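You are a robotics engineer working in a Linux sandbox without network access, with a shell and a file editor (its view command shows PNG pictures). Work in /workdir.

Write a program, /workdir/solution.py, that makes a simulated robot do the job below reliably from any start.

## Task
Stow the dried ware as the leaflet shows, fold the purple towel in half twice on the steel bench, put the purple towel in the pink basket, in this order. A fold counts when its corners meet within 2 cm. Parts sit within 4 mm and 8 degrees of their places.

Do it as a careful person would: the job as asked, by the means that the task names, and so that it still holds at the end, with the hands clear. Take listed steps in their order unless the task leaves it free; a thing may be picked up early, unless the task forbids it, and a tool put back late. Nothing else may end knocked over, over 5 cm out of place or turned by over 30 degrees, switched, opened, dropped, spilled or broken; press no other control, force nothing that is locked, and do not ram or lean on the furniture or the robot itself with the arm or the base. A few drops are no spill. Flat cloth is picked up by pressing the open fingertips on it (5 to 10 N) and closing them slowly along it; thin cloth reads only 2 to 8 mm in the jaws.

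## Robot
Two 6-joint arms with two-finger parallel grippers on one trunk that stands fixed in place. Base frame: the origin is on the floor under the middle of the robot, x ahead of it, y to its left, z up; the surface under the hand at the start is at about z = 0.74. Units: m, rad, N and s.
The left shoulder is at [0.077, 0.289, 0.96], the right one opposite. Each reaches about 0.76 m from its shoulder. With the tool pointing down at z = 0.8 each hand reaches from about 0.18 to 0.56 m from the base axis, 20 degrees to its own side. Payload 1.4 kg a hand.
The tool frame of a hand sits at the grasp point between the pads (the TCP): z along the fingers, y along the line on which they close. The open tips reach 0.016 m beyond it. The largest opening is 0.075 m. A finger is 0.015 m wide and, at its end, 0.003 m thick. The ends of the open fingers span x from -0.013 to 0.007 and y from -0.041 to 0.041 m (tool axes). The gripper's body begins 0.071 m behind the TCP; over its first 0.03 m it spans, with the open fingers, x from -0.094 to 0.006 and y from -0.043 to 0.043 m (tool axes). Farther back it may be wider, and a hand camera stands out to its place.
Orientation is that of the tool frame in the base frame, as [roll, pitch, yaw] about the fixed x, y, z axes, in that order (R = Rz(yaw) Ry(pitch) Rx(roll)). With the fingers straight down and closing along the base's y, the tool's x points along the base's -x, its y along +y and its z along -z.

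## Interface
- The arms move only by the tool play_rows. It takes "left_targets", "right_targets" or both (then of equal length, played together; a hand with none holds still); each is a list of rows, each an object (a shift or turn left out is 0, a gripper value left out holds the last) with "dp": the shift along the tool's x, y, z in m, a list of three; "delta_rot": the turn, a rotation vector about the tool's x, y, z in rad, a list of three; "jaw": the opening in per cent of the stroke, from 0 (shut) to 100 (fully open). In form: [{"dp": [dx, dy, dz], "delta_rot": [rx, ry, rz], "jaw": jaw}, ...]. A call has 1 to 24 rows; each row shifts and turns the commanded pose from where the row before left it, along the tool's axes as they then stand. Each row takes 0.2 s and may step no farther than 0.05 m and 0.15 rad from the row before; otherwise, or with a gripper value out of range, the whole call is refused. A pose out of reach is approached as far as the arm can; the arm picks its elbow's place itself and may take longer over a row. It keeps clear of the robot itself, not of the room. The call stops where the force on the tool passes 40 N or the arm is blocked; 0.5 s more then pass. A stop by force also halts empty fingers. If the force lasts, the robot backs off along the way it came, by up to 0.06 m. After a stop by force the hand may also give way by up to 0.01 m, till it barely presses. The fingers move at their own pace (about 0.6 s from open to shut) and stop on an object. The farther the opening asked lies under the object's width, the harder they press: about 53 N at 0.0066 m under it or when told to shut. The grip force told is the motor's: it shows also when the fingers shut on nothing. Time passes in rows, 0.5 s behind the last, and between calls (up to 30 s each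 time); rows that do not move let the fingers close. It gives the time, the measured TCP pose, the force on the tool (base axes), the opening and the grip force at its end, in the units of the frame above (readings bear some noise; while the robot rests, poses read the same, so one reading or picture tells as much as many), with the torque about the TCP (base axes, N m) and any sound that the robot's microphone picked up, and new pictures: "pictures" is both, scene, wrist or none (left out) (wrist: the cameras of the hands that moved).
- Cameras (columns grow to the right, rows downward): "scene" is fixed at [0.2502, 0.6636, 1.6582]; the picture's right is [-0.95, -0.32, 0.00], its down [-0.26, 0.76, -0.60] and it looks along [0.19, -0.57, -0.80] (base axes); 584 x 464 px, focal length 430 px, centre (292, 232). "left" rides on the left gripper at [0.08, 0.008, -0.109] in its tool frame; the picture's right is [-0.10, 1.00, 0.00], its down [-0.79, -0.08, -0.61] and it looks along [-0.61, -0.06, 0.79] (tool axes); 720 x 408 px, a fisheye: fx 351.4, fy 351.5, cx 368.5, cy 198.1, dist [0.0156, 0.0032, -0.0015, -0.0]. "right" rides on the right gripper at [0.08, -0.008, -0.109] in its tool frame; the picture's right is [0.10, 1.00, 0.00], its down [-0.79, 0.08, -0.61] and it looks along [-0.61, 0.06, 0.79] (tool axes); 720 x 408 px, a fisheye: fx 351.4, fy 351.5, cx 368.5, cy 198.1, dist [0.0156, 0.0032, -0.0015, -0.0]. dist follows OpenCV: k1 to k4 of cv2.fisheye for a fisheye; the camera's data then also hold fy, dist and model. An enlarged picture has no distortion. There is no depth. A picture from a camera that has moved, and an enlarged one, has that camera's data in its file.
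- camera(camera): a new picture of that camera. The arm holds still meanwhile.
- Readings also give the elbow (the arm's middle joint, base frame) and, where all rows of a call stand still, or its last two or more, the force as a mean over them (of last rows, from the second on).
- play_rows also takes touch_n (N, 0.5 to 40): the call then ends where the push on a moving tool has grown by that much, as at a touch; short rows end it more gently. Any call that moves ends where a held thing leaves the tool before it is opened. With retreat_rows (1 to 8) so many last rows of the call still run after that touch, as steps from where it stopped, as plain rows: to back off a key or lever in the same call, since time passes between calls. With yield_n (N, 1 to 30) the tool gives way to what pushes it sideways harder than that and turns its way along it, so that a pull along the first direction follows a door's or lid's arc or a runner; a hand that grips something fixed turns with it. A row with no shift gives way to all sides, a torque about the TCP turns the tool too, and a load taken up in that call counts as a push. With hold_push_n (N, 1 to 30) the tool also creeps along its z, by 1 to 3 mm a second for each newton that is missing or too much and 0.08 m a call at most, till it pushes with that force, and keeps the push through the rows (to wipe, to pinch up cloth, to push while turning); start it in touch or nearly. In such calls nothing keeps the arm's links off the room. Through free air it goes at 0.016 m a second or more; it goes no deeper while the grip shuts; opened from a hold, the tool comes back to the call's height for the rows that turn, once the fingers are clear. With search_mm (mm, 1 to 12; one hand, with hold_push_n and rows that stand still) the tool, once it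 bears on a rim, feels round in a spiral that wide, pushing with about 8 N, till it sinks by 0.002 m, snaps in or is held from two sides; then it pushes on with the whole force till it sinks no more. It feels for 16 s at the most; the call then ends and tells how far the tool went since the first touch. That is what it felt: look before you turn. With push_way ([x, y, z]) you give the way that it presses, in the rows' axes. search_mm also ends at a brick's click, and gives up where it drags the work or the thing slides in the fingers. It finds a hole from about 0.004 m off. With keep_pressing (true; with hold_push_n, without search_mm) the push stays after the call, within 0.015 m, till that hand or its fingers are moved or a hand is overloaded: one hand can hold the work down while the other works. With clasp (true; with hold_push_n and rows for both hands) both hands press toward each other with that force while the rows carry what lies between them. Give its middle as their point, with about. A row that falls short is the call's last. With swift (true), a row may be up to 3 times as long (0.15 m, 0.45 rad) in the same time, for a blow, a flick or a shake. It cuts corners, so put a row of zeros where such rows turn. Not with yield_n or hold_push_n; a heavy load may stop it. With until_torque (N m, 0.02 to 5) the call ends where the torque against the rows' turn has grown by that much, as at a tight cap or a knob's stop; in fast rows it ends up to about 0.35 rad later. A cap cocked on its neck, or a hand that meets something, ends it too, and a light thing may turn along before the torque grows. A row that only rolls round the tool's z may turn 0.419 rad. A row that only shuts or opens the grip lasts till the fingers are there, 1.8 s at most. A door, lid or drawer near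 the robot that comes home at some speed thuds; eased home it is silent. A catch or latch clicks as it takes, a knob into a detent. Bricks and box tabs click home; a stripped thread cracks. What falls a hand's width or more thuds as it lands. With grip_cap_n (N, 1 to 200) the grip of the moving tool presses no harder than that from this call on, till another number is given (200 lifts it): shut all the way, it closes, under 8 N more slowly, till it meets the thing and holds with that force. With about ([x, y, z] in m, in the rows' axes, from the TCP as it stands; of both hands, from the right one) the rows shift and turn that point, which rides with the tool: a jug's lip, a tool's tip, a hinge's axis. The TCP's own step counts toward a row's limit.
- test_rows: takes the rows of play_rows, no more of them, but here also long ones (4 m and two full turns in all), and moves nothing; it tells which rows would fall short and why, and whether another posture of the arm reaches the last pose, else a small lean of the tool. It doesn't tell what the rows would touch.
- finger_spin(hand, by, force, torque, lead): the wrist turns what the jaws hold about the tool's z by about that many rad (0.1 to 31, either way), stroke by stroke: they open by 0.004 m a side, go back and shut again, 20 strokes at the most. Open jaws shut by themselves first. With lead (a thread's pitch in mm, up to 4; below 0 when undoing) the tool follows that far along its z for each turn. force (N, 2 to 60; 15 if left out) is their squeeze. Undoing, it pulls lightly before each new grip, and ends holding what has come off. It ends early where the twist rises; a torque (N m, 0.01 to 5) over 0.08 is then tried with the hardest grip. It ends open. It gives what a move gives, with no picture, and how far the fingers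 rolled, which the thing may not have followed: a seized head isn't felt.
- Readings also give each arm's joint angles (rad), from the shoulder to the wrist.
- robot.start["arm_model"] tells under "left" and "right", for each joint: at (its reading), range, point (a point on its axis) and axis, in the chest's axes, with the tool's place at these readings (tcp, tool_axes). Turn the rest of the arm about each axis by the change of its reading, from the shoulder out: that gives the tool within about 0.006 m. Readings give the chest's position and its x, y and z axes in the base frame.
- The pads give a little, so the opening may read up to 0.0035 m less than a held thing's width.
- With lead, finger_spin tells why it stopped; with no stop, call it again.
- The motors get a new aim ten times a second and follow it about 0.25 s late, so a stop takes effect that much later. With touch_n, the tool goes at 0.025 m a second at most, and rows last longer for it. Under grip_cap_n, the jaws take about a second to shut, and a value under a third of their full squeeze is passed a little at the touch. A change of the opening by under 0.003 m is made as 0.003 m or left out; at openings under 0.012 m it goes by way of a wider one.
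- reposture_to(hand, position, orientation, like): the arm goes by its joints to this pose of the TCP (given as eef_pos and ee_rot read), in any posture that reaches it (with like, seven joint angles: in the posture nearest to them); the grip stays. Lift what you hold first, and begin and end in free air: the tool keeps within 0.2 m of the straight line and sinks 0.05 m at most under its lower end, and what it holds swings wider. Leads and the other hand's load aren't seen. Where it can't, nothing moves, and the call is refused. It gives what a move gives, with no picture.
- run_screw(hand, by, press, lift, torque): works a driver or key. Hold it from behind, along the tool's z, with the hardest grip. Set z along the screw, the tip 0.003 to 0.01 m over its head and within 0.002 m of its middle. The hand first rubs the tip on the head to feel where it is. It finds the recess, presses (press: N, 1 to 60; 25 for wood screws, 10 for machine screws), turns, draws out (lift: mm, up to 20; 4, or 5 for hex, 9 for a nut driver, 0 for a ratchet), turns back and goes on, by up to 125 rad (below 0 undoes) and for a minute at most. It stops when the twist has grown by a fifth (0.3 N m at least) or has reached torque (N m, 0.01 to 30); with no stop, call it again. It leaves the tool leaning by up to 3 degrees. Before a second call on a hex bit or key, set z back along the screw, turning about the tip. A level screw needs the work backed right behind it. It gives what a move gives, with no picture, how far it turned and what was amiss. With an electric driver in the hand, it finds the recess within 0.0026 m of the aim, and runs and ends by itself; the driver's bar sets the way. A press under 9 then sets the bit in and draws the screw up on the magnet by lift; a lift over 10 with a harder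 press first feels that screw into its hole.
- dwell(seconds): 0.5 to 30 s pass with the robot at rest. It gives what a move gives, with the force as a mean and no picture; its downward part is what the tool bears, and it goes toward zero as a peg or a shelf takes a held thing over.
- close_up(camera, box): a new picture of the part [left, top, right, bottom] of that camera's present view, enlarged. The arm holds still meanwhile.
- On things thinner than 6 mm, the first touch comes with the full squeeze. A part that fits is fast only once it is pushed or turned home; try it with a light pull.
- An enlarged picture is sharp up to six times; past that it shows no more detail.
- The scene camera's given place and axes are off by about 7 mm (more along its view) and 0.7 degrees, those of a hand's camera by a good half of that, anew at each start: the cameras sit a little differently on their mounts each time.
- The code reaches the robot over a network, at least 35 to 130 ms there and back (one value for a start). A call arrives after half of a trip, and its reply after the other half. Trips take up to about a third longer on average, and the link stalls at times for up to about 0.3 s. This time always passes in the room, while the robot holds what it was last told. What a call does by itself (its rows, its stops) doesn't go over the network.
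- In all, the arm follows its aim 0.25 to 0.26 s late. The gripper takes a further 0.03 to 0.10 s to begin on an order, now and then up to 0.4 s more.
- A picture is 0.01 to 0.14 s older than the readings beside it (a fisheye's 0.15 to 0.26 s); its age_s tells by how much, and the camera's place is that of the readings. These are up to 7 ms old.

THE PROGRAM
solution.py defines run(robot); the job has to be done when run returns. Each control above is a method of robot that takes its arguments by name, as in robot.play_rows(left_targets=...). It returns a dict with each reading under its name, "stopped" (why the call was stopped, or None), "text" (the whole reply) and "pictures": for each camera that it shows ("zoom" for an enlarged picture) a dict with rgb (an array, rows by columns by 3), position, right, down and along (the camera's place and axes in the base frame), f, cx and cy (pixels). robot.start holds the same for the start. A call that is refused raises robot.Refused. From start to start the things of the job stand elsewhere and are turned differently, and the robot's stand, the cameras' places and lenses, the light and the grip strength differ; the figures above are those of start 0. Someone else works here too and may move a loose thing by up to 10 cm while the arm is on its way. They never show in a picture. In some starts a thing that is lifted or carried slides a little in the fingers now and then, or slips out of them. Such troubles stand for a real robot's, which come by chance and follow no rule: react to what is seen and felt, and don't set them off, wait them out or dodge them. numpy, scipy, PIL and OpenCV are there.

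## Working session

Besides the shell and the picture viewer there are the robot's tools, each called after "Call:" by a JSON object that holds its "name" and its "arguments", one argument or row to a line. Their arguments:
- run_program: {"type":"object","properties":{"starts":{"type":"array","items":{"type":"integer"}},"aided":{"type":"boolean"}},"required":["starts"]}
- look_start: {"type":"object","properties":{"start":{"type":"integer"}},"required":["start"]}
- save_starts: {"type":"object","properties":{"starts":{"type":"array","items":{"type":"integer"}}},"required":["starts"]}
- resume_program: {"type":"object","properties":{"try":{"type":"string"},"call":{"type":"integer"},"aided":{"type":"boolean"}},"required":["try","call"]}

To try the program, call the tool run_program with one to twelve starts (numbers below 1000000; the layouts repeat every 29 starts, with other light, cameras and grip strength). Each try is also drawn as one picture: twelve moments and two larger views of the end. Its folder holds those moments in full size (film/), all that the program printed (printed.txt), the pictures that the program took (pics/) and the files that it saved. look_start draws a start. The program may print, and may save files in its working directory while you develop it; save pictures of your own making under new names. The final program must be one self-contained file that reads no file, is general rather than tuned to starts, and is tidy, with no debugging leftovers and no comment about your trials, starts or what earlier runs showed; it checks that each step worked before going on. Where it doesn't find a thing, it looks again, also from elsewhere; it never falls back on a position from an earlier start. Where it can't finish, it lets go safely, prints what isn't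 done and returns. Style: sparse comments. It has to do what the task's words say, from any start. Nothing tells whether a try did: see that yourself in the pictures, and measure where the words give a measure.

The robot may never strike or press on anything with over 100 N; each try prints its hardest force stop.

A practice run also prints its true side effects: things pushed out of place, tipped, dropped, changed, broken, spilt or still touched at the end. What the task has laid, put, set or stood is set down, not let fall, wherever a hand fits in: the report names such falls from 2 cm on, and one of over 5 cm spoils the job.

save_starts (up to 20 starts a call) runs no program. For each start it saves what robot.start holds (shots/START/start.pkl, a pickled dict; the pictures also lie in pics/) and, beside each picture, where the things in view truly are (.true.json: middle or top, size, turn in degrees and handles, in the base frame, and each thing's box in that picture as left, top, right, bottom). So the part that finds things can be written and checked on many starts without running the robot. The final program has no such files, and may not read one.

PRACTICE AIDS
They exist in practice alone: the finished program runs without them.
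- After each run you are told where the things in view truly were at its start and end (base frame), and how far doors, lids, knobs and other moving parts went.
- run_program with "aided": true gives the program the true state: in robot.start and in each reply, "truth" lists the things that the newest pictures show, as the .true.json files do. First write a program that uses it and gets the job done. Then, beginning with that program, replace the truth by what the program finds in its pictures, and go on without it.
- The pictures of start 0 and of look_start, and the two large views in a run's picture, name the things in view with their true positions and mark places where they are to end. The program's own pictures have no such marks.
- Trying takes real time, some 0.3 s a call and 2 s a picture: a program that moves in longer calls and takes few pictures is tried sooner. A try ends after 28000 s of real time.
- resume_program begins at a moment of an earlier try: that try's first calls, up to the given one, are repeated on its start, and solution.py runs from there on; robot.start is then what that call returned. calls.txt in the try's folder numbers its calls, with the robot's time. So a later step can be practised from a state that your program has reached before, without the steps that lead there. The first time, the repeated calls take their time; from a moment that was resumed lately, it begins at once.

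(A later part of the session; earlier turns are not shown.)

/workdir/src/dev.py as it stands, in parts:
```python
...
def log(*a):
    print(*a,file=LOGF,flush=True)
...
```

Call:
{"name": "run_program", "arguments": {
  "starts": [116,117,118,120,121,124,125,136,134,137],
  "aided": true
}}

```text
start 116: the program ran to its end; ended at 302 s after 112 calls; force stops 0; side effects: ware towel is still touched; picture: runs/084_start116/film.png
truly, at the start (base frame, m): ware stand middle [0.595, -0.13, 0.881], turned -90.0 degrees; large nesting basin middle [0.422, -0.582, 0.773], turned -90.0 degrees; small nesting basin middle [0.265, -0.445, 0.77], turned -90.0 degrees; blue-rimmed rice bowl middle [0.35, 0.26, 0.771], turned -90.0 degrees; blue-rimmed rice bowl middle [0.239, 0.361, 0.771], turned -90.0 degrees; blue-rimmed rice bowl middle [0.239, 0.159, 0.771], turned -90.0 degrees; blue-rimmed rice bowl middle [0.461, 0.361, 0.771], turned -90.0 degrees; blue-rimmed rice bowl middle [0.461, 0.159, 0.771], turned -90.0 degrees; blue-rimmed rice bowl middle [0.24, -0.618, 0.771], turned -90.0 degrees; short ladle middle [0.579, -0.52, 0.753], turned -90.0 degrees; short ladle middle [0.635, -0.56, 0.753], turned 90.0 degrees; short ladle middle [0.691, -0.519, 0.753], turned -90.0 degrees; purple towel middle [0.312, -0.137, 0.755], its own corners [[0.365, -0.177, 0.741], [0.337, -0.082, 0.741], [0.228, -0.046, 0.742], [0.27, -0.294, 0.745]], 45% lying open; steel bench top [0.57, -0.33, 0.74], turned -90.0 degrees; ware basket top [0.621, 0.234, 0.744], turned -90.0 degrees; blue draining tray middle [0.35, -0.52, 0.745], turned -90.0 degrees
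truly, at the end (base frame, m): ware stand middle [0.595, -0.13, 0.881], turned -90.0 degrees; large nesting basin middle [0.422, -0.582, 0.773], turned -90.0 degrees; small nesting basin middle [0.265, -0.445, 0.77], turned -90.0 degrees; blue-rimmed rice bowl middle [0.592, -0.004, 0.784], turned 179.0 degrees; blue-rimmed rice bowl middle [0.593, -0.004, 0.812], turned 112.0 degrees; blue-rimmed rice bowl middle [0.593, -0.004, 0.803], turned 44.0 degrees; blue-rimmed rice bowl middle [0.592, -0.004, 0.793], turned -135.0 degrees; blue-rimmed rice bowl middle [0.592, -0.004, 0.775], turned -46.0 degrees; blue-rimmed rice bowl middle [0.24, -0.618, 0.771], turned -90.0 degrees; short ladle middle [0.579, -0.52, 0.753], turned -90.0 degrees; short ladle middle [0.635, -0.56, 0.753], turned 90.0 degrees; short ladle middle [0.691, -0.519, 0.753], turned -90.0 degrees; purple towel middle [0.299, -0.013, 0.779], its own corners [[0.41, -0.152, 0.742], [0.411, 0.123, 0.752], [0.238, 0.125, 0.857], [0.245, -0.149, 0.855]], 66% lying open; steel bench top [0.57, -0.33, 0.74], turned -90.0 degrees; ware basket top [0.621, 0.234, 0.744], turned -90.0 degrees; blue draining tray middle [0.35, 0.26, 0.745], turned -90.0 degrees

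start 117: the program ran to its end; ended at 268 s after 99 calls; force stops 0; side effects: ware towel is still touched; picture: runs/084_start117/film.png
truly, at the start (base frame, m): ware stand middle [0.645, -0.08, 0.881], turned -90.0 degrees; large nesting basin middle [0.472, -0.532, 0.773], turned -90.0 degrees; small nesting basin middle [0.315, -0.395, 0.77], turned -90.0 degrees; blue-rimmed rice bowl middle [0.4, 0.31, 0.771], turned -90.0 degrees; blue-rimmed rice bowl middle [0.289, 0.411, 0.771], turned -90.0 degrees; blue-rimmed rice bowl middle [0.289, 0.209, 0.771], turned -90.0 degrees; blue-rimmed rice bowl middle [0.511, 0.411, 0.771], turned -90.0 degrees; blue-rimmed rice bowl middle [0.511, 0.209, 0.771], turned -90.0 degrees; blue-rimmed rice bowl middle [0.29, -0.568, 0.771], turned -90.0 degrees; short ladle middle [0.629, -0.469, 0.753], turned -90.0 degrees; short ladle middle [0.685, -0.51, 0.753], turned 90.0 degrees; short ladle middle [0.741, -0.469, 0.753], turned -90.0 degrees; purple towel middle [0.362, -0.087, 0.755], its own corners [[0.415, -0.127, 0.741], [0.387, -0.031, 0.741], [0.278, 0.004, 0.742], [0.32, -0.244, 0.745]], 45% lying open; steel bench top [0.62, -0.28, 0.74], turned -90.0 degrees; ware basket top [0.685, 0.273, 0.744], turned -93.0 degrees; blue draining tray middle [0.4, -0.47, 0.745], turned -90.0 degrees
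truly, at the end (base frame, m): ware stand middle [0.645, -0.08, 0.881], turned -90.0 degrees; large nesting basin middle [0.472, -0.532, 0.773], turned -90.0 degrees; small nesting basin middle [0.315, -0.395, 0.77], turned -90.0 degrees; blue-rimmed rice bowl middle [0.642, 0.043, 0.784], turned 155.0 degrees; blue-rimmed rice bowl middle [0.644, 0.046, 0.816], turned 154.0 degrees; blue-rimmed rice bowl middle [0.642, 0.043, 0.803], turned 42.0 degrees; blue-rimmed rice bowl middle [0.642, 0.043, 0.793], turned -138.0 degrees; blue-rimmed rice bowl middle [0.642, 0.043, 0.775], turned -48.0 degrees; blue-rimmed rice bowl middle [0.29, -0.568, 0.771], turned -90.0 degrees; short ladle middle [0.629, -0.469, 0.753], turned -90.0 degrees; short ladle middle [0.685, -0.51, 0.753], turned 90.0 degrees; short ladle middle [0.741, -0.469, 0.753], turned -90.0 degrees; purple towel middle [0.324, 0.037, 0.778], its own corners [[0.437, -0.102, 0.742], [0.435, 0.172, 0.751], [0.263, 0.171, 0.853], [0.263, -0.101, 0.853]], 66% lying open; steel bench top [0.62, -0.28, 0.74], turned -90.0 degrees; ware basket top [0.685, 0.273, 0.744], turned -93.0 degrees; blue draining tray middle [0.4, 0.31, 0.745], turned -90.0 degrees

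start 118: the program ran to its end; ended at 294 s after 112 calls; force stops 0; side effects: ware towel is still touched; picture: runs/084_start118/film.png
truly, at the start (base frame, m): ware stand middle [0.595, -0.081, 0.881], turned -90.0 degrees; large nesting basin middle [0.422, -0.532, 0.773], turned -90.0 degrees; small nesting basin middle [0.265, -0.395, 0.77], turned -90.0 degrees; blue-rimmed rice bowl middle [0.35, 0.31, 0.771], turned -90.0 degrees; blue-rimmed rice bowl middle [0.239, 0.411, 0.771], turned -90.0 degrees; blue-rimmed rice bowl middle [0.239, 0.209, 0.771], turned -90.0 degrees; blue-rimmed rice bowl middle [0.461, 0.411, 0.771], turned -90.0 degrees; blue-rimmed rice bowl middle [0.461, 0.209, 0.771], turned -90.0 degrees; blue-rimmed rice bowl middle [0.24, -0.568, 0.771], turned -90.0 degrees; short ladle middle [0.593, -0.461, 0.753], turned -91.0 degrees; short ladle middle [0.648, -0.502, 0.753], turned 89.0 degrees; short ladle middle [0.705, -0.463, 0.753], turned -91.0 degrees; purple towel middle [0.312, -0.088, 0.755], its own corners [[0.365, -0.128, 0.741], [0.337, -0.032, 0.741], [0.228, 0.004, 0.742], [0.27, -0.244, 0.745]], 45% lying open; steel bench top [0.57, -0.28, 0.74], turned -90.0 degrees; ware basket top [0.621, 0.284, 0.744], turned -90.0 degrees; blue draining tray middle [0.35, -0.47, 0.745], turned -90.0 degrees
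truly, at the end (base frame, m): ware stand middle [0.595, -0.08, 0.881], turned -90.0 degrees; large nesting basin middle [0.422, -0.532, 0.773], turned -90.0 degrees; small nesting basin middle [0.265, -0.395, 0.77], turned -90.0 degrees; blue-rimmed rice bowl middle [0.589, 0.043, 0.784], turned 177.0 degrees; blue-rimmed rice bowl middle [0.589, 0.043, 0.812], turned 131.0 degrees; blue-rimmed rice bowl middle [0.589, 0.043, 0.803], turned 19.0 degrees; blue-rimmed rice bowl middle [0.589, 0.043, 0.793], turned -138.0 degrees; blue-rimmed rice bowl middle [0.589, 0.043, 0.775], turned -47.0 degrees; blue-rimmed rice bowl middle [0.24, -0.568, 0.771], turned -90.0 degrees; short ladle middle [0.593, -0.461, 0.753], turned -91.0 degrees; short ladle middle [0.648, -0.502, 0.753], turned 89.0 degrees; short ladle middle [0.705, -0.463, 0.753], turned -91.0 degrees; purple towel middle [0.302, 0.039, 0.777], its own corners [[0.414, -0.101, 0.742], [0.417, 0.174, 0.753], [0.244, 0.172, 0.851], [0.244, -0.092, 0.852]], 66% lying open; steel bench top [0.57, -0.28, 0.74], turned -90.0 degrees; ware basket top [0.621, 0.284, 0.744], turned -90.0 degrees; blue draining tray middle [0.35, 0.31, 0.745], turned -90.0 degrees

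start 120: the program ran to its end; ended at 294 s after 112 calls; force stops 0; side effects: ware towel is still touched; picture: runs/084_start120/film.png
truly, at the start (base frame, m): ware stand middle [0.595, -0.181, 0.881], turned -90.0 degrees; large nesting basin middle [0.422, -0.632, 0.773], turned -90.0 degrees; small nesting basin middle [0.265, -0.495, 0.77], turned -90.0 degrees; blue-rimmed rice bowl middle [0.35, 0.21, 0.771], turned -90.0 degrees; blue-rimmed rice bowl middle [0.239, 0.311, 0.771], turned -90.0 degrees; blue-rimmed rice bowl middle [0.239, 0.109, 0.771], turned -90.0 degrees; blue-rimmed rice bowl middle [0.461, 0.311, 0.771], turned -90.0 degrees; blue-rimmed rice bowl middle [0.461, 0.109, 0.771], turned -90.0 degrees; blue-rimmed rice bowl middle [0.24, -0.668, 0.771], turned -90.0 degrees; short ladle middle [0.579, -0.57, 0.753], turned -90.0 degrees; short ladle middle [0.635, -0.61, 0.753], turned 90.0 degrees; short ladle middle [0.691, -0.57, 0.753], turned -90.0 degrees; purple towel middle [0.312, -0.188, 0.755], its own corners [[0.365, -0.228, 0.741], [0.337, -0.132, 0.741], [0.228, -0.096, 0.742], [0.27, -0.344, 0.745]], 45% lying open; steel bench top [0.57, -0.38, 0.74], turned -90.0 degrees; ware basket top [0.642, 0.174, 0.744], turned -92.0 degrees; blue draining tray middle [0.35, 0.21, 0.745], turned -90.0 degrees
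truly, at the end (base frame, m): ware stand middle [0.595, -0.181, 0.881], turned -90.0 degrees; large nesting basin middle [0.422, -0.632, 0.773], turned -90.0 degrees; small nesting basin middle [0.265, -0.495, 0.77], turned -90.0 degrees; blue-rimmed rice bowl middle [0.588, -0.053, 0.784], turned 157.0 degrees; blue-rimmed rice bowl middle [0.588, -0.053, 0.812], turned 113.0 degrees; blue-rimmed rice bowl middle [0.588, -0.053, 0.803], turned 45.0 degrees; blue-rimmed rice bowl middle [0.588, -0.053, 0.793], turned -158.0 degrees; blue-rimmed rice bowl middle [0.588, -0.053, 0.775], turned -23.0 degrees; blue-rimmed rice bowl middle [0.24, -0.668, 0.771], turned -90.0 degrees; short ladle middle [0.579, -0.57, 0.753], turned -90.0 degrees; short ladle middle [0.635, -0.61, 0.753], turned 90.0 degrees; short ladle middle [0.691, -0.57, 0.753], turned -90.0 degrees; purple towel middle [0.299, -0.068, 0.777], its own corners [[0.41, -0.208, 0.742], [0.399, 0.046, 0.746], [0.24, 0.069, 0.851], [0.244, -0.2, 0.856]], 63% lying open; steel bench top [0.57, -0.38, 0.74], turned -90.0 degrees; ware basket top [0.642, 0.174, 0.744], turned -92.0 degrees; blue draining tray middle [0.35, 0.21, 0.745], turned -90.0 degrees

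start 121: the program ran to its end; ended at 292 s after 113 calls; force stops 0; side effects: ware towel is still touched; picture: runs/084_start121/film.png
truly, at the start (base frame, m): ware stand middle [0.595, -0.18, 0.881], turned -90.0 degrees; large nesting basin middle [0.422, -0.632, 0.773], turned -90.0 degrees; small nesting basin middle [0.265, -0.495, 0.77], turned -90.0 degrees; blue-rimmed rice bowl middle [0.35, 0.21, 0.771], turned -90.0 degrees; blue-rimmed rice bowl middle [0.239, 0.311, 0.771], turned -90.0 degrees; blue-rimmed rice bowl middle [0.239, 0.109, 0.771], turned -90.0 degrees; blue-rimmed rice bowl middle [0.461, 0.311, 0.771], turned -90.0 degrees; blue-rimmed rice bowl middle [0.461, 0.109, 0.771], turned -90.0 degrees; blue-rimmed rice bowl middle [0.24, -0.668, 0.771], turned -90.0 degrees; short ladle middle [0.579, -0.57, 0.753], turned -90.0 degrees; short ladle middle [0.635, -0.61, 0.753], turned 90.0 degrees; short ladle middle [0.691, -0.569, 0.753], turned -90.0 degrees; purple towel middle [0.312, -0.187, 0.755], its own corners [[0.365, -0.227, 0.741], [0.337, -0.132, 0.741], [0.228, -0.096, 0.742], [0.27, -0.344, 0.745]], 45% lying open; steel bench top [0.57, -0.38, 0.74], turned -90.0 degrees; ware basket top [0.624, 0.165, 0.744], turned -90.0 degrees; blue draining tray middle [0.35, -0.57, 0.745], turned -90.0 degrees
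truly, at the end (base frame, m): ware stand middle [0.595, -0.18, 0.881], turned -90.0 degrees; large nesting basin middle [0.422, -0.632, 0.773], turned -90.0 degrees; small nesting basin middle [0.265, -0.495, 0.77], turned -90.0 degrees; blue-rimmed rice bowl middle [0.59, -0.054, 0.784], turned 159.0 degrees; blue-rimmed rice bowl middle [0.59, -0.054, 0.812], turned 114.0 degrees; blue-rimmed rice bowl middle [0.59, -0.054, 0.803], turned 46.0 degrees; blue-rimmed rice bowl middle [0.59, -0.054, 0.793], turned -156.0 degrees; blue-rimmed rice bowl middle [0.59, -0.054, 0.775], turned -22.0 degrees; blue-rimmed rice bowl middle [0.24, -0.668, 0.771], turned -90.0 degrees; short ladle middle [0.579, -0.57, 0.753], turned -90.0 degrees; short ladle middle [0.635, -0.61, 0.753], turned 90.0 degrees; short ladle middle [0.691, -0.569, 0.753], turned -90.0 degrees; purple towel middle [0.297, -0.064, 0.778], its own corners [[0.408, -0.204, 0.742], [0.41, 0.071, 0.753], [0.241, 0.072, 0.856], [0.235, -0.198, 0.858]], 64% lying open; steel bench top [0.57, -0.38, 0.74], turned -90.0 degrees; ware basket top [0.624, 0.165, 0.744], turned -90.0 degrees; blue draining tray middle [0.35, 0.21, 0.745], turned -90.0 degrees

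start 124: the program ran to its end; ended at 336 s after 131 calls; force stops 0; side effects: ware towel is still touched; picture: runs/084_start124/film.png
truly, at the start (base frame, m): ware stand middle [0.595, -0.08, 0.881], turned -90.0 degrees; large nesting basin middle [0.422, -0.532, 0.773], turned -90.0 degrees; small nesting basin middle [0.265, -0.395, 0.77], turned -90.0 degrees; blue-rimmed rice bowl middle [0.35, 0.31, 0.771], turned -90.0 degrees; blue-rimmed rice bowl middle [0.239, 0.411, 0.771], turned -90.0 degrees; blue-rimmed rice bowl middle [0.239, 0.209, 0.771], turned -90.0 degrees; blue-rimmed rice bowl middle [0.461, 0.411, 0.771], turned -90.0 degrees; blue-rimmed rice bowl middle [0.461, 0.209, 0.771], turned -90.0 degrees; blue-rimmed rice bowl middle [0.24, -0.568, 0.771], turned -90.0 degrees; short ladle middle [0.579, -0.47, 0.753], turned -90.0 degrees; short ladle middle [0.635, -0.51, 0.753], turned 90.0 degrees; short ladle middle [0.691, -0.469, 0.753], turned -90.0 degrees; purple towel middle [0.312, -0.087, 0.755], its own corners [[0.365, -0.127, 0.741], [0.337, -0.032, 0.741], [0.228, 0.004, 0.742], [0.27, -0.244, 0.745]], 45% lying open; steel bench top [0.57, -0.28, 0.74], turned -90.0 degrees; ware basket top [0.621, 0.284, 0.744], turned -90.0 degrees; blue draining tray middle [0.35, -0.47, 0.745], turned -90.0 degrees
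truly, at the end (base frame, m): ware stand middle [0.595, -0.08, 0.881], turned -90.0 degrees; large nesting basin middle [0.422, -0.532, 0.773], turned -90.0 degrees; small nesting basin middle [0.265, -0.395, 0.77], turned -90.0 degrees; blue-rimmed rice bowl middle [0.592, 0.045, 0.784], turned -179.0 degrees; blue-rimmed rice bowl middle [0.592, 0.045, 0.812], turned 158.0 degrees; blue-rimmed rice bowl middle [0.592, 0.045, 0.803], turned 46.0 degrees; blue-rimmed rice bowl middle [0.592, 0.045, 0.793], turned -112.0 degrees; blue-rimmed rice bowl middle [0.592, 0.045, 0.775], turned -44.0 degrees; blue-rimmed rice bowl middle [0.24, -0.568, 0.771], turned -90.0 degrees; short ladle middle [0.579, -0.47, 0.753], turned -90.0 degrees; short ladle middle [0.635, -0.51, 0.753], turned 90.0 degrees; short ladle middle [0.691, -0.469, 0.753], turned -90.0 degrees; purple towel middle [0.299, 0.038, 0.778], its own corners [[0.409, -0.103, 0.742], [0.416, 0.171, 0.753], [0.241, 0.174, 0.858], [0.242, -0.086, 0.876]], 66% lying open; steel bench top [0.57, -0.28, 0.74], turned -90.0 degrees; ware basket top [0.621, 0.284, 0.744], turned -90.0 degrees; blue draining tray middle [0.35, 0.31, 0.745], turned -90.0 degrees

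start 125: the program ran to its end; ended at 270 s after 101 calls; force stops 0; side effects: ware towel is still touched; picture: runs/084_start125/film.png
truly, at the start (base frame, m): ware stand middle [0.645, -0.131, 0.881], turned -90.0 degrees; large nesting basin middle [0.472, -0.582, 0.773], turned -90.0 degrees; small nesting basin middle [0.315, -0.445, 0.77], turned -90.0 degrees; blue-rimmed rice bowl middle [0.4, 0.26, 0.771], turned -90.0 degrees; blue-rimmed rice bowl middle [0.289, 0.361, 0.771], turned -90.0 degrees; blue-rimmed rice bowl middle [0.289, 0.159, 0.771], turned -90.0 degrees; blue-rimmed rice bowl middle [0.511, 0.361, 0.771], turned -90.0 degrees; blue-rimmed rice bowl middle [0.511, 0.159, 0.771], turned -90.0 degrees; blue-rimmed rice bowl middle [0.29, -0.618, 0.771], turned -90.0 degrees; short ladle middle [0.629, -0.52, 0.753], turned -90.0 degrees; short ladle middle [0.685, -0.56, 0.753], turned 90.0 degrees; short ladle middle [0.741, -0.52, 0.753], turned -90.0 degrees; purple towel middle [0.362, -0.138, 0.755], its own corners [[0.415, -0.178, 0.741], [0.387, -0.082, 0.741], [0.278, -0.046, 0.742], [0.32, -0.294, 0.745]], 45% lying open; steel bench top [0.62, -0.33, 0.74], turned -90.0 degrees; ware basket top [0.671, 0.234, 0.744], turned -90.0 degrees; blue draining tray middle [0.4, -0.52, 0.745], turned -90.0 degrees
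truly, at the end (base frame, m): ware stand middle [0.645, -0.13, 0.881], turned -90.0 degrees; large nesting basin middle [0.472, -0.582, 0.773], turned -90.0 degrees; small nesting basin middle [0.315, -0.445, 0.77], turned -90.0 degrees; blue-rimmed rice bowl middle [0.411, 0.169, 0.78], turned -89.0 degrees; blue-rimmed rice bowl middle [0.64, -0.003, 0.794], turned 136.0 degrees; blue-rimmed rice bowl middle [0.64, -0.003, 0.784], turned 47.0 degrees; blue-rimmed rice bowl middle [0.64, -0.003, 0.775], turned -111.0 degrees; blue-rimmed rice bowl middle [0.513, 0.181, 0.771], turned -92.0 degrees; blue-rimmed rice bowl middle [0.29, -0.618, 0.771], turned -90.0 degrees; short ladle middle [0.629, -0.52, 0.753], turned -90.0 degrees; short ladle middle [0.685, -0.56, 0.753], turned 90.0 degrees; short ladle middle [0.741, -0.52, 0.753], turned -90.0 degrees; purple towel middle [0.321, -0.014, 0.777], its own corners [[0.428, -0.157, 0.742], [0.44, 0.117, 0.756], [0.26, 0.122, 0.853], [0.256, -0.15, 0.86]], 65% lying open; steel bench top [0.62, -0.33, 0.74], turned -90.0 degrees; ware basket top [0.671, 0.234, 0.744], turned -90.0 degrees; blue draining tray middle [0.4, 0.26, 0.745], turned -90.0 degrees

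start 136: the program ran to its end; ended at 291 s after 113 calls; force stops 0; side effects: ware towel is still touched; picture: runs/084_start136/film.png
truly, at the start (base frame, m): ware stand middle [0.595, -0.181, 0.881], turned -90.0 degrees; large nesting basin middle [0.422, -0.632, 0.773], turned -90.0 degrees; small nesting basin middle [0.265, -0.495, 0.77], turned -90.0 degrees; blue-rimmed rice bowl middle [0.35, 0.21, 0.771], turned -90.0 degrees; blue-rimmed rice bowl middle [0.239, 0.311, 0.771], turned -90.0 degrees; blue-rimmed rice bowl middle [0.239, 0.109, 0.771], turned -90.0 degrees; blue-rimmed rice bowl middle [0.461, 0.311, 0.771], turned -90.0 degrees; blue-rimmed rice bowl middle [0.461, 0.109, 0.771], turned -90.0 degrees; blue-rimmed rice bowl middle [0.24, -0.668, 0.771], turned -90.0 degrees; short ladle middle [0.579, -0.57, 0.753], turned -90.0 degrees; short ladle middle [0.635, -0.61, 0.753], turned 90.0 degrees; short ladle middle [0.691, -0.57, 0.753], turned -90.0 degrees; purple towel middle [0.312, -0.188, 0.755], its own corners [[0.365, -0.228, 0.741], [0.337, -0.132, 0.741], [0.228, -0.096, 0.742], [0.27, -0.344, 0.745]], 45% lying open; steel bench top [0.57, -0.38, 0.74], turned -90.0 degrees; ware basket top [0.621, 0.184, 0.744], turned -90.0 degrees; blue draining tray middle [0.35, -0.57, 0.745], turned -90.0 degrees
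truly, at the end (base frame, m): ware stand middle [0.595, -0.18, 0.881], turned -90.0 degrees; large nesting basin middle [0.422, -0.632, 0.773], turned -90.0 degrees; small nesting basin middle [0.265, -0.495, 0.77], turned -90.0 degrees; blue-rimmed rice bowl middle [0.589, -0.056, 0.784], turned 158.0 degrees; blue-rimmed rice bowl middle [0.588, -0.056, 0.803], turned 46.0 degrees; blue-rimmed rice bowl middle [0.588, -0.056, 0.794], turned -157.0 degrees; blue-rimmed rice bowl middle [0.588, -0.056, 0.775], turned -22.0 degrees; blue-rimmed rice bowl middle [0.24, -0.668, 0.771], turned -90.0 degrees; short ladle middle [0.579, -0.57, 0.753], turned -90.0 degrees; short ladle middle [0.635, -0.61, 0.753], turned 90.0 degrees; short ladle middle [0.691, -0.57, 0.753], turned -90.0 degrees; purple towel middle [0.293, -0.066, 0.779], its own corners [[0.402, -0.208, 0.743], [0.406, 0.066, 0.75], [0.239, 0.072, 0.855], [0.239, -0.194, 0.861]], 64% lying open; steel bench top [0.57, -0.38, 0.74], turned -90.0 degrees; ware basket top [0.621, 0.184, 0.744], turned -90.0 degrees; blue draining tray middle [0.35, 0.21, 0.745], turned -90.0 degrees; pink basket middle [0.621, 0.184, 0.757], turned -90.0 degrees

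start 134: the program ran to its end; ended at 297 s after 112 calls; force stops 0; side effects: ware towel is still touched; picture: runs/084_start134/film.png
truly, at the start (base frame, m): ware stand middle [0.595, -0.181, 0.881], turned -90.0 degrees; large nesting basin middle [0.422, -0.632, 0.773], turned -90.0 degrees; small nesting basin middle [0.265, -0.495, 0.77], turned -90.0 degrees; blue-rimmed rice bowl middle [0.35, 0.21, 0.771], turned -90.0 degrees; blue-rimmed rice bowl middle [0.239, 0.311, 0.771], turned -90.0 degrees; blue-rimmed rice bowl middle [0.239, 0.109, 0.771], turned -90.0 degrees; blue-rimmed rice bowl middle [0.461, 0.311, 0.771], turned -90.0 degrees; blue-rimmed rice bowl middle [0.461, 0.109, 0.771], turned -90.0 degrees; blue-rimmed rice bowl middle [0.24, -0.668, 0.771], turned -90.0 degrees; short ladle middle [0.588, -0.565, 0.753], turned -88.0 degrees; short ladle middle [0.645, -0.603, 0.753], turned 92.0 degrees; short ladle middle [0.7, -0.56, 0.753], turned -88.0 degrees; purple towel middle [0.312, -0.188, 0.755], its own corners [[0.365, -0.228, 0.741], [0.337, -0.132, 0.741], [0.228, -0.096, 0.742], [0.27, -0.344, 0.745]], 45% lying open; steel bench top [0.57, -0.38, 0.74], turned -90.0 degrees; ware basket top [0.629, 0.174, 0.744], turned -92.0 degrees; blue draining tray middle [0.35, 0.21, 0.745], turned -90.0 degrees
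truly, at the end (base frame, m): ware stand middle [0.595, -0.18, 0.881], turned -90.0 degrees; large nesting basin middle [0.422, -0.632, 0.773], turned -90.0 degrees; small nesting basin middle [0.265, -0.495, 0.77], turned -90.0 degrees; blue-rimmed rice bowl middle [0.59, -0.054, 0.784], turned 0.0 degrees; blue-rimmed rice bowl middle [0.59, -0.054, 0.813], turned 113.0 degrees; blue-rimmed rice bowl middle [0.59, -0.054, 0.803], turned 45.0 degrees; blue-rimmed rice bowl middle [0.59, -0.054, 0.793], turned -158.0 degrees; blue-rimmed rice bowl middle [0.59, -0.054, 0.775], turned -22.0 degrees; blue-rimmed rice bowl middle [0.24, -0.668, 0.771], turned -90.0 degrees; short ladle middle [0.588, -0.565, 0.753], turned -88.0 degrees; short ladle middle [0.645, -0.603, 0.753], turned 92.0 degrees; short ladle middle [0.7, -0.56, 0.753], turned -88.0 degrees; purple towel middle [0.299, -0.064, 0.779], its own corners [[0.407, -0.204, 0.742], [0.395, 0.043, 0.747], [0.241, 0.073, 0.857], [0.243, -0.201, 0.855]], 63% lying open; steel bench top [0.57, -0.38, 0.74], turned -90.0 degrees; ware basket top [0.629, 0.174, 0.744], turned -92.0 degrees; blue draining tray middle [0.35, 0.21, 0.745], turned -90.0 degrees

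start 137: the program ran to its end; ended at 320 s after 119 calls; force stops 0; side effects: ware towel is still touched; picture: runs/084_start137/film.png
truly, at the start (base frame, m): ware stand middle [0.645, -0.13, 0.881], turned -90.0 degrees; large nesting basin middle [0.472, -0.582, 0.773], turned -90.0 degrees; small nesting basin middle [0.315, -0.445, 0.77], turned -90.0 degrees; blue-rimmed rice bowl middle [0.4, 0.26, 0.771], turned -90.0 degrees; blue-rimmed rice bowl middle [0.289, 0.361, 0.771], turned -90.0 degrees; blue-rimmed rice bowl middle [0.289, 0.159, 0.771], turned -90.0 degrees; blue-rimmed rice bowl middle [0.511, 0.361, 0.771], turned -90.0 degrees; blue-rimmed rice bowl middle [0.511, 0.159, 0.771], turned -90.0 degrees; blue-rimmed rice bowl middle [0.29, -0.618, 0.771], turned -90.0 degrees; short ladle middle [0.629, -0.519, 0.753], turned -90.0 degrees; short ladle middle [0.685, -0.56, 0.753], turned 90.0 degrees; short ladle middle [0.741, -0.519, 0.753], turned -90.0 degrees; purple towel middle [0.362, -0.137, 0.755], its own corners [[0.415, -0.177, 0.741], [0.387, -0.081, 0.741], [0.278, -0.046, 0.742], [0.32, -0.294, 0.745]], 45% lying open; steel bench top [0.62, -0.33, 0.74], turned -90.0 degrees; ware basket top [0.671, 0.234, 0.744], turned -90.0 degrees; blue draining tray middle [0.4, 0.26, 0.745], turned -90.0 degrees
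truly, at the end (base frame, m): ware stand middle [0.645, -0.13, 0.881], turned -90.0 degrees; large nesting basin middle [0.472, -0.582, 0.773], turned -90.0 degrees; small nesting basin middle [0.315, -0.445, 0.77], turned -90.0 degrees; blue-rimmed rice bowl middle [0.64, -0.006, 0.784], turned -113.0 degrees; blue-rimmed rice bowl middle [0.64, -0.006, 0.812], turned 134.0 degrees; blue-rimmed rice bowl middle [0.64, -0.006, 0.803], turned 44.0 degrees; blue-rimmed rice bowl middle [0.64, -0.006, 0.793], turned -158.0 degrees; blue-rimmed rice bowl middle [0.64, -0.006, 0.775], turned -23.0 degrees; blue-rimmed rice bowl middle [0.29, -0.618, 0.771], turned -90.0 degrees; short ladle middle [0.629, -0.519, 0.753], turned -90.0 degrees; short ladle middle [0.685, -0.56, 0.753], turned 90.0 degrees; short ladle middle [0.741, -0.519, 0.753], turned -90.0 degrees; purple towel middle [0.309, -0.011, 0.777], its own corners [[0.423, -0.15, 0.742], [0.42, 0.125, 0.75], [0.248, 0.125, 0.855], [0.247, -0.148, 0.854]], 65% lying open; steel bench top [0.62, -0.33, 0.74], turned -90.0 degrees; ware basket top [0.671, 0.234, 0.744], turned -90.0 degrees; blue draining tray middle [0.4, 0.26, 0.745], turned -90.0 degrees
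```

```bash
cd /workdir && python3 - <<'E'
import glob,re,collections
R=collections.defaultdict(list)
for f in sorted(glob.glob('runs/084_*/log.txt')):
    row=[]
    for i,l in enumerate([l for l in open(f) if l.startswith('LAY')]):
        n=l.split()[1]; v=list(map(int,re.findall(r'-?\d+',l.split(None,2)[2]))); w=v[8]-v[6]
        R[n].append((w,v[2],v[3],v[8],v[7]-v[5])); row.append('%s:%s'%(n,'T' if w<262 else '.'))
    print(f[5:17],' '.join(row))
import numpy as np
for n,v in R.items():
    v=np.array(v); print(n,'tuck %d/%d'%((v[:,0]<262).sum(),len(v)),'w',v[:,0].tolist(),'hangBy %.0f'%v[:,2].mean(),'By',v[:,3].tolist())
E
```

```text
084_start116 base:T slack:T fast:T right2:. left:. yawp:. yawm:. base:. right:. base:. iron:. base:.
084_start117 base:. base:. slack:. right2:. left:. yawm:. fast:. right:. yawp:. base:. iron:. base:.
084_start118 base:T slack:T right2:. left:. right:. yawm:. fast:. yawp:. base:. base:. iron:. base:.
084_start120 base:T right:. yawm:. left:. yawp:T right2:. fast:. slack:T base:. base:. iron:. base:T
084_start121 base:T yawp:T right2:. fast:. left:. yawm:. base:. slack:. right:. base:. iron:. base:.
084_start124 base:T fast:. base:. right:. yawm:. left:. slack:. yawp:. right2:. base:. iron:. base:.
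084_start125 base:. right:. left:. base:. right2:. yawm:. fast:. yawp:. slack:. base:. iron:. base:.
084_start134 base:. left:. fast:. yawp:. right2:. base:. yawm:T right:T slack:. base:T iron:. base:T
084_start136 base:. yawp:. right2:. base:. fast:. slack:T right:. left:. yawm:. base:. iron:. base:.
084_start137 base:. left:. yawm:. yawp:. slack:T fast:. base:. right:. right2:. base:. iron:. base:.
base tuck 8/40 w [249, 274, 274, 275, 272, 272, 273, 274, 248, 274, 274, 275, 247, 274, 274, 254, 252, 273, 272, 275, 252, 273, 273, 274, 270, 273, 274, 274, 273, 267, 258, 247, 272, 273, 272, 274, 272, 273, 273, 275] hangBy 7 By [-10, 16, 15, 17, 14, 14, 19, 18, -9, 18, 19, 19, -7, 17, 17, -6, -10, 14, 13, 16, -8, 18, 18, 17, 9, 13, 15, 12, 14, 12, 2, -12, 11, 13, 12, 11, 17, 19, 17, 22]
slack tuck 5/10 w [245, 272, 244, 255, 273, 274, 274, 270, 250, 247] hangBy 0 By [-14, 10, -13, -6, 13, 17, 13, 11, -11, -10]
fast tuck 1/10 w [252, 273, 273, 274, 272, 273, 274, 273, 272, 272] hangBy 9 By [-10, 12, 21, 18, 13, 13, 12, 15, 12, 18]
right2 tuck 0/10 w [267, 267, 267, 268, 267, 267, 273, 271, 269, 268] hangBy -16 By [-6, -6, -4, -2, -7, -6, 4, 0, -9, -5]
left tuck 0/10 w [271, 271, 272, 271, 271, 271, 273, 269, 272, 271] hangBy 26 By [24, 25, 28, 28, 23, 29, 18, 26, 22, 30]
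yawp tuck 2/10 w [274, 273, 273, 249, 250, 273, 274, 273, 272, 272] hangBy 10 By [15, 19, 19, -7, -10, 19, 12, 18, 9, 16]
yawm tuck 1/10 w [274, 273, 274, 272, 274, 274, 274, 260, 272, 273] hangBy 10 By [17, 20, 21, 21, 16, 19, 16, 6, 14, 24]
right tuck 1/10 w [273, 273, 274, 272, 273, 273, 272, 252, 272, 273] hangBy -8 By [7, 4, 11, 12, 7, 11, 6, -13, 5, 6]
iron tuck 0/10 w [277, 276, 277, 277, 277, 276, 277, 278, 276, 277] hangBy -21 By [-15, -11, -12, -10, -15, -12, -11, -10, -19, -9]
```

```bash
cd /workdir && grep -h "LAY left" runs/084_*/log.txt; grep -h "LAY fast" runs/084_*/log.txt; grep -h "LAY right " runs/084_*/log.txt; grep -h -m1 "LAY base" runs/084_*/log.txt; grep -h "quick\|END\|AGAIN" runs/084_*/log.txt | sort | uniq -c
```

```text
LAY left A(491 -230) B(445 30 48) A(409 -247) B(393 24 5)
LAY left A(498 -231) B(465 31 49) A(430 -246) B(411 25 5)
LAY left A(499 -229) B(452 24 49) A(427 -244) B(410 28 5)
LAY left A(487 -228) B(437 28 50) A(413 -243) B(400 28 5)
LAY left A(491 -234) B(444 27 50) A(414 -248) B(399 23 5)
LAY left A(482 -233) B(445 25 48) A(413 -242) B(397 29 5)
LAY left A(507 -229) B(455 30 51) A(421 -255) B(420 18 5)
LAY left A(498 -233) B(447 20 49) A(428 -243) B(407 26 5)
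LAY left A(515 -237) B(440 20 49) A(416 -250) B(400 22 5)
LAY left A(494 -233) B(469 24 45) A(431 -241) B(415 30 5)
LAY fast A(482 -250) B(435 -3 52) A(396 -262) B(400 -10 8)
LAY fast A(485 -250) B(458 11 48) A(417 -261) B(422 12 7)
LAY fast A(490 -251) B(465 13 47) A(423 -252) B(419 21 5)
LAY fast A(486 -247) B(436 12 51) A(405 -256) B(406 18 8)
LAY fast A(493 -254) B(445 10 49) A(403 -259) B(408 13 11)
LAY fast A(472 -251) B(445 1 51) A(394 -260) B(410 13 12)
LAY fast A(506 -250) B(469 21 50) A(419 -262) B(430 12 9)
LAY fast A(495 -246) B(448 11 53) A(410 -258) B(416 15 10)
LAY fast A(510 -257) B(442 3 51) A(402 -260) B(405 12 7)
LAY fast A(498 -248) B(467 7 50) A(417 -254) B(425 18 5)
LAY right A(481 -266) B(443 -1 49) A(385 -266) B(406 7 12)
LAY right A(489 -270) B(459 -11 45) A(406 -269) B(432 4 13)
LAY right A(484 -266) B(460 -8 46) A(404 -263) B(420 11 11)
LAY right A(482 -262) B(438 -14 51) A(393 -260) B(408 12 14)
LAY right A(491 -266) B(445 -3 51) A(391 -266) B(411 7 12)
LAY right A(471 -263) B(452 -3 47) A(389 -262) B(409 11 13)
LAY right A(504 -263) B(460 -4 53) A(408 -266) B(430 6 12)
LAY right A(498 -265) B(441 -11 54) A(403 -265) B(400 -13 5)
LAY right A(507 -270) B(435 -19 58) A(393 -267) B(412 5 13)
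LAY right A(489 -266) B(466 -4 46) A(403 -267) B(433 6 12)
LAY base A(488 -241) B(445 7 49) A(400 -259) B(387 -10 3)
LAY base A(499 -249) B(469 -3 49) A(418 -258) B(422 14 12)
LAY base A(486 -244) B(460 0 48) A(412 -257) B(399 -9 3)
LAY base A(489 -240) B(445 5 48) A(404 -254) B(401 -7 9)
LAY base A(505 -248) B(446 3 52) A(400 -262) B(402 -10 7)
LAY base A(474 -244) B(462 3 48) A(396 -260) B(394 -8 2)
LAY base A(508 -250) B(467 1 49) A(414 -261) B(427 9 11)
LAY base A(498 -243) B(453 2 49) A(412 -259) B(416 14 12)
LAY base A(517 -255) B(441 -6 50) A(404 -261) B(411 11 14)
LAY base A(503 -247) B(470 -6 47) A(411 -255) B(419 17 11)
      1    AGAIN the right hand cannot reach [ 0.351 -0.271  0.828]
      1    AGAIN too much cloth is in the fingers
     10 END test
      1 quick stopped in row 10 (left hand): the held thing left the tool; the commanded pose is now the measured one
      1 quick stopped in row 4 (left hand): the held thing left the tool; the commanded pose is now the measured one
```

```bash
cd /workdir && f=$(grep -l "cannot reach" runs/084_*/log.txt); echo $f; grep -v "held thing" $f | grep -B12 -A8 "cannot reach" | cut -c1-160;  f=$(grep -l "too much" runs/084_*/log.txt); grep -v "held thing" $f | grep -B6 -A8 "too much" | cut -c1-160; grep -B7 -A8 "too much" runs/083_start137/log.txt | grep -v "held thing" | cut -c1-160
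```

```text
runs/084_start137/log.txt
   moved 0.1 tilt 0.2
   moved 0.2 tilt 0.2
   moved 0.2 tilt 0.2
checkpoint room 58
 142.9 see 417 -170 1 | 389 -74 1 | 280 -39 2 | 322 -287 5 open 0.45 top 54 gap 0.0 0.0
   GAPS 
   box [ 0.3467 -0.1627  0.74  ] 94 244 197 fill 0.658
   hems [1.06, 10.3]
   pinches [(0, 12, 0.0), (-10, 12, 0.3)]
   hover [-2.4  0.3  0. ]
   hover [-0.  -0.3  0. ]
 162.6 pinched 415 -173 1 | 389 -75 1 | 294 -51 1 | 332 -281 3 open 0.41 top 54 gap 2.7 2.7
   AGAIN the right hand cannot reach [ 0.351 -0.271  0.828]
 174.8   opened 398 -190 1 | 398 -86 1 | 249 -34 2 | 282 -296 2 open 0.50 top 52 gap 40.5 40.5
 183.1 see 399 -191 1 | 399 -87 1 | 250 -35 2 | 283 -297 2 open 0.50 top 52 gap 0.0 0.0
   GAPS 
   box [ 0.3324 -0.1729  0.74  ] 86 252 221 fill 0.633
   hems [0.95, 10.95]
   pinches [(0, 12, 0.0), (-10, 12, 0.12)]
   hover [-2.3  1.4  0. ]
   hover [ 0.2 -0.8  0. ]
   box [0.34  0.004 0.74 ] 88 246 209 fill 0.655
   hems [1.09, 10.44]
   pinches [(0, 12, 0.0), (0, 12, 0.0)]
   hover [-2.2 -0.4  0. ]
   hover [-0.4  0.1  0. ]
 186.3 pinched 425 -8 1 | 388 77 1 | 261 127 1 | 333 -107 10 open 0.44 top 53 gap 2.9 4.9
   AGAIN too much cloth is in the fingers
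 195.0   opened 421 -12 1 | 389 76 1 | 236 130 1 | 308 -126 9 open 0.50 top 52 gap 39.8 39.8
 203.6 see 421 -13 1 | 389 75 1 | 236 129 1 | 308 -127 9 open 0.50 top 52 gap 0.0 0.0
   GAPS 
   box [0.3365 0.0007 0.74  ] 89 249 210 fill 0.685
   hems [1.59, 11.01]
   pinches [(0, 12, 0.0), (0, 12, 0.0)]
   hover [-2.8 -1.2  0. ]
   hover [-0.6  0.6  0. ]
   GAPS 
   box [ 0.3465 -0.1633  0.74  ] 94 243 197 fill 0.657
   hems [1.17, 2.66, 3.37]
   pinches [(0, 12, 0.0), (-10, 12, 0.3)]
   hover [-2.1  1.3  0. ]
   hover [ 0.3 -0.3  0. ]
 857.7 pinched 417 -173 1 | 390 -76 1 | 294 -50 2 | 333 -283 3 open 0.41 top 54 gap 4.6 2.6
   AGAIN too much cloth is in the fingers
 866.7   opened 412 -177 1 | 394 -78 1 | 257 -39 1 | 308 -295 1 open 0.48 top 53 gap 40.5 40.3
 875.1 see 412 -177 1 | 394 -78 1 | 257 -38 1 | 308 -295 1 open 0.48 top 53 gap 0.0 0.0
   GAPS 
   box [ 0.3414 -0.1668  0.74  ] 92 250 212 fill 0.634
   hems [0.9, 10.72]
   pinches [(0, 12, 0.0), (-10, 12, 0.25)]
   hover [-3.9  1.7  0. ]
   hover [-1.4 -2.5  0. ]
```

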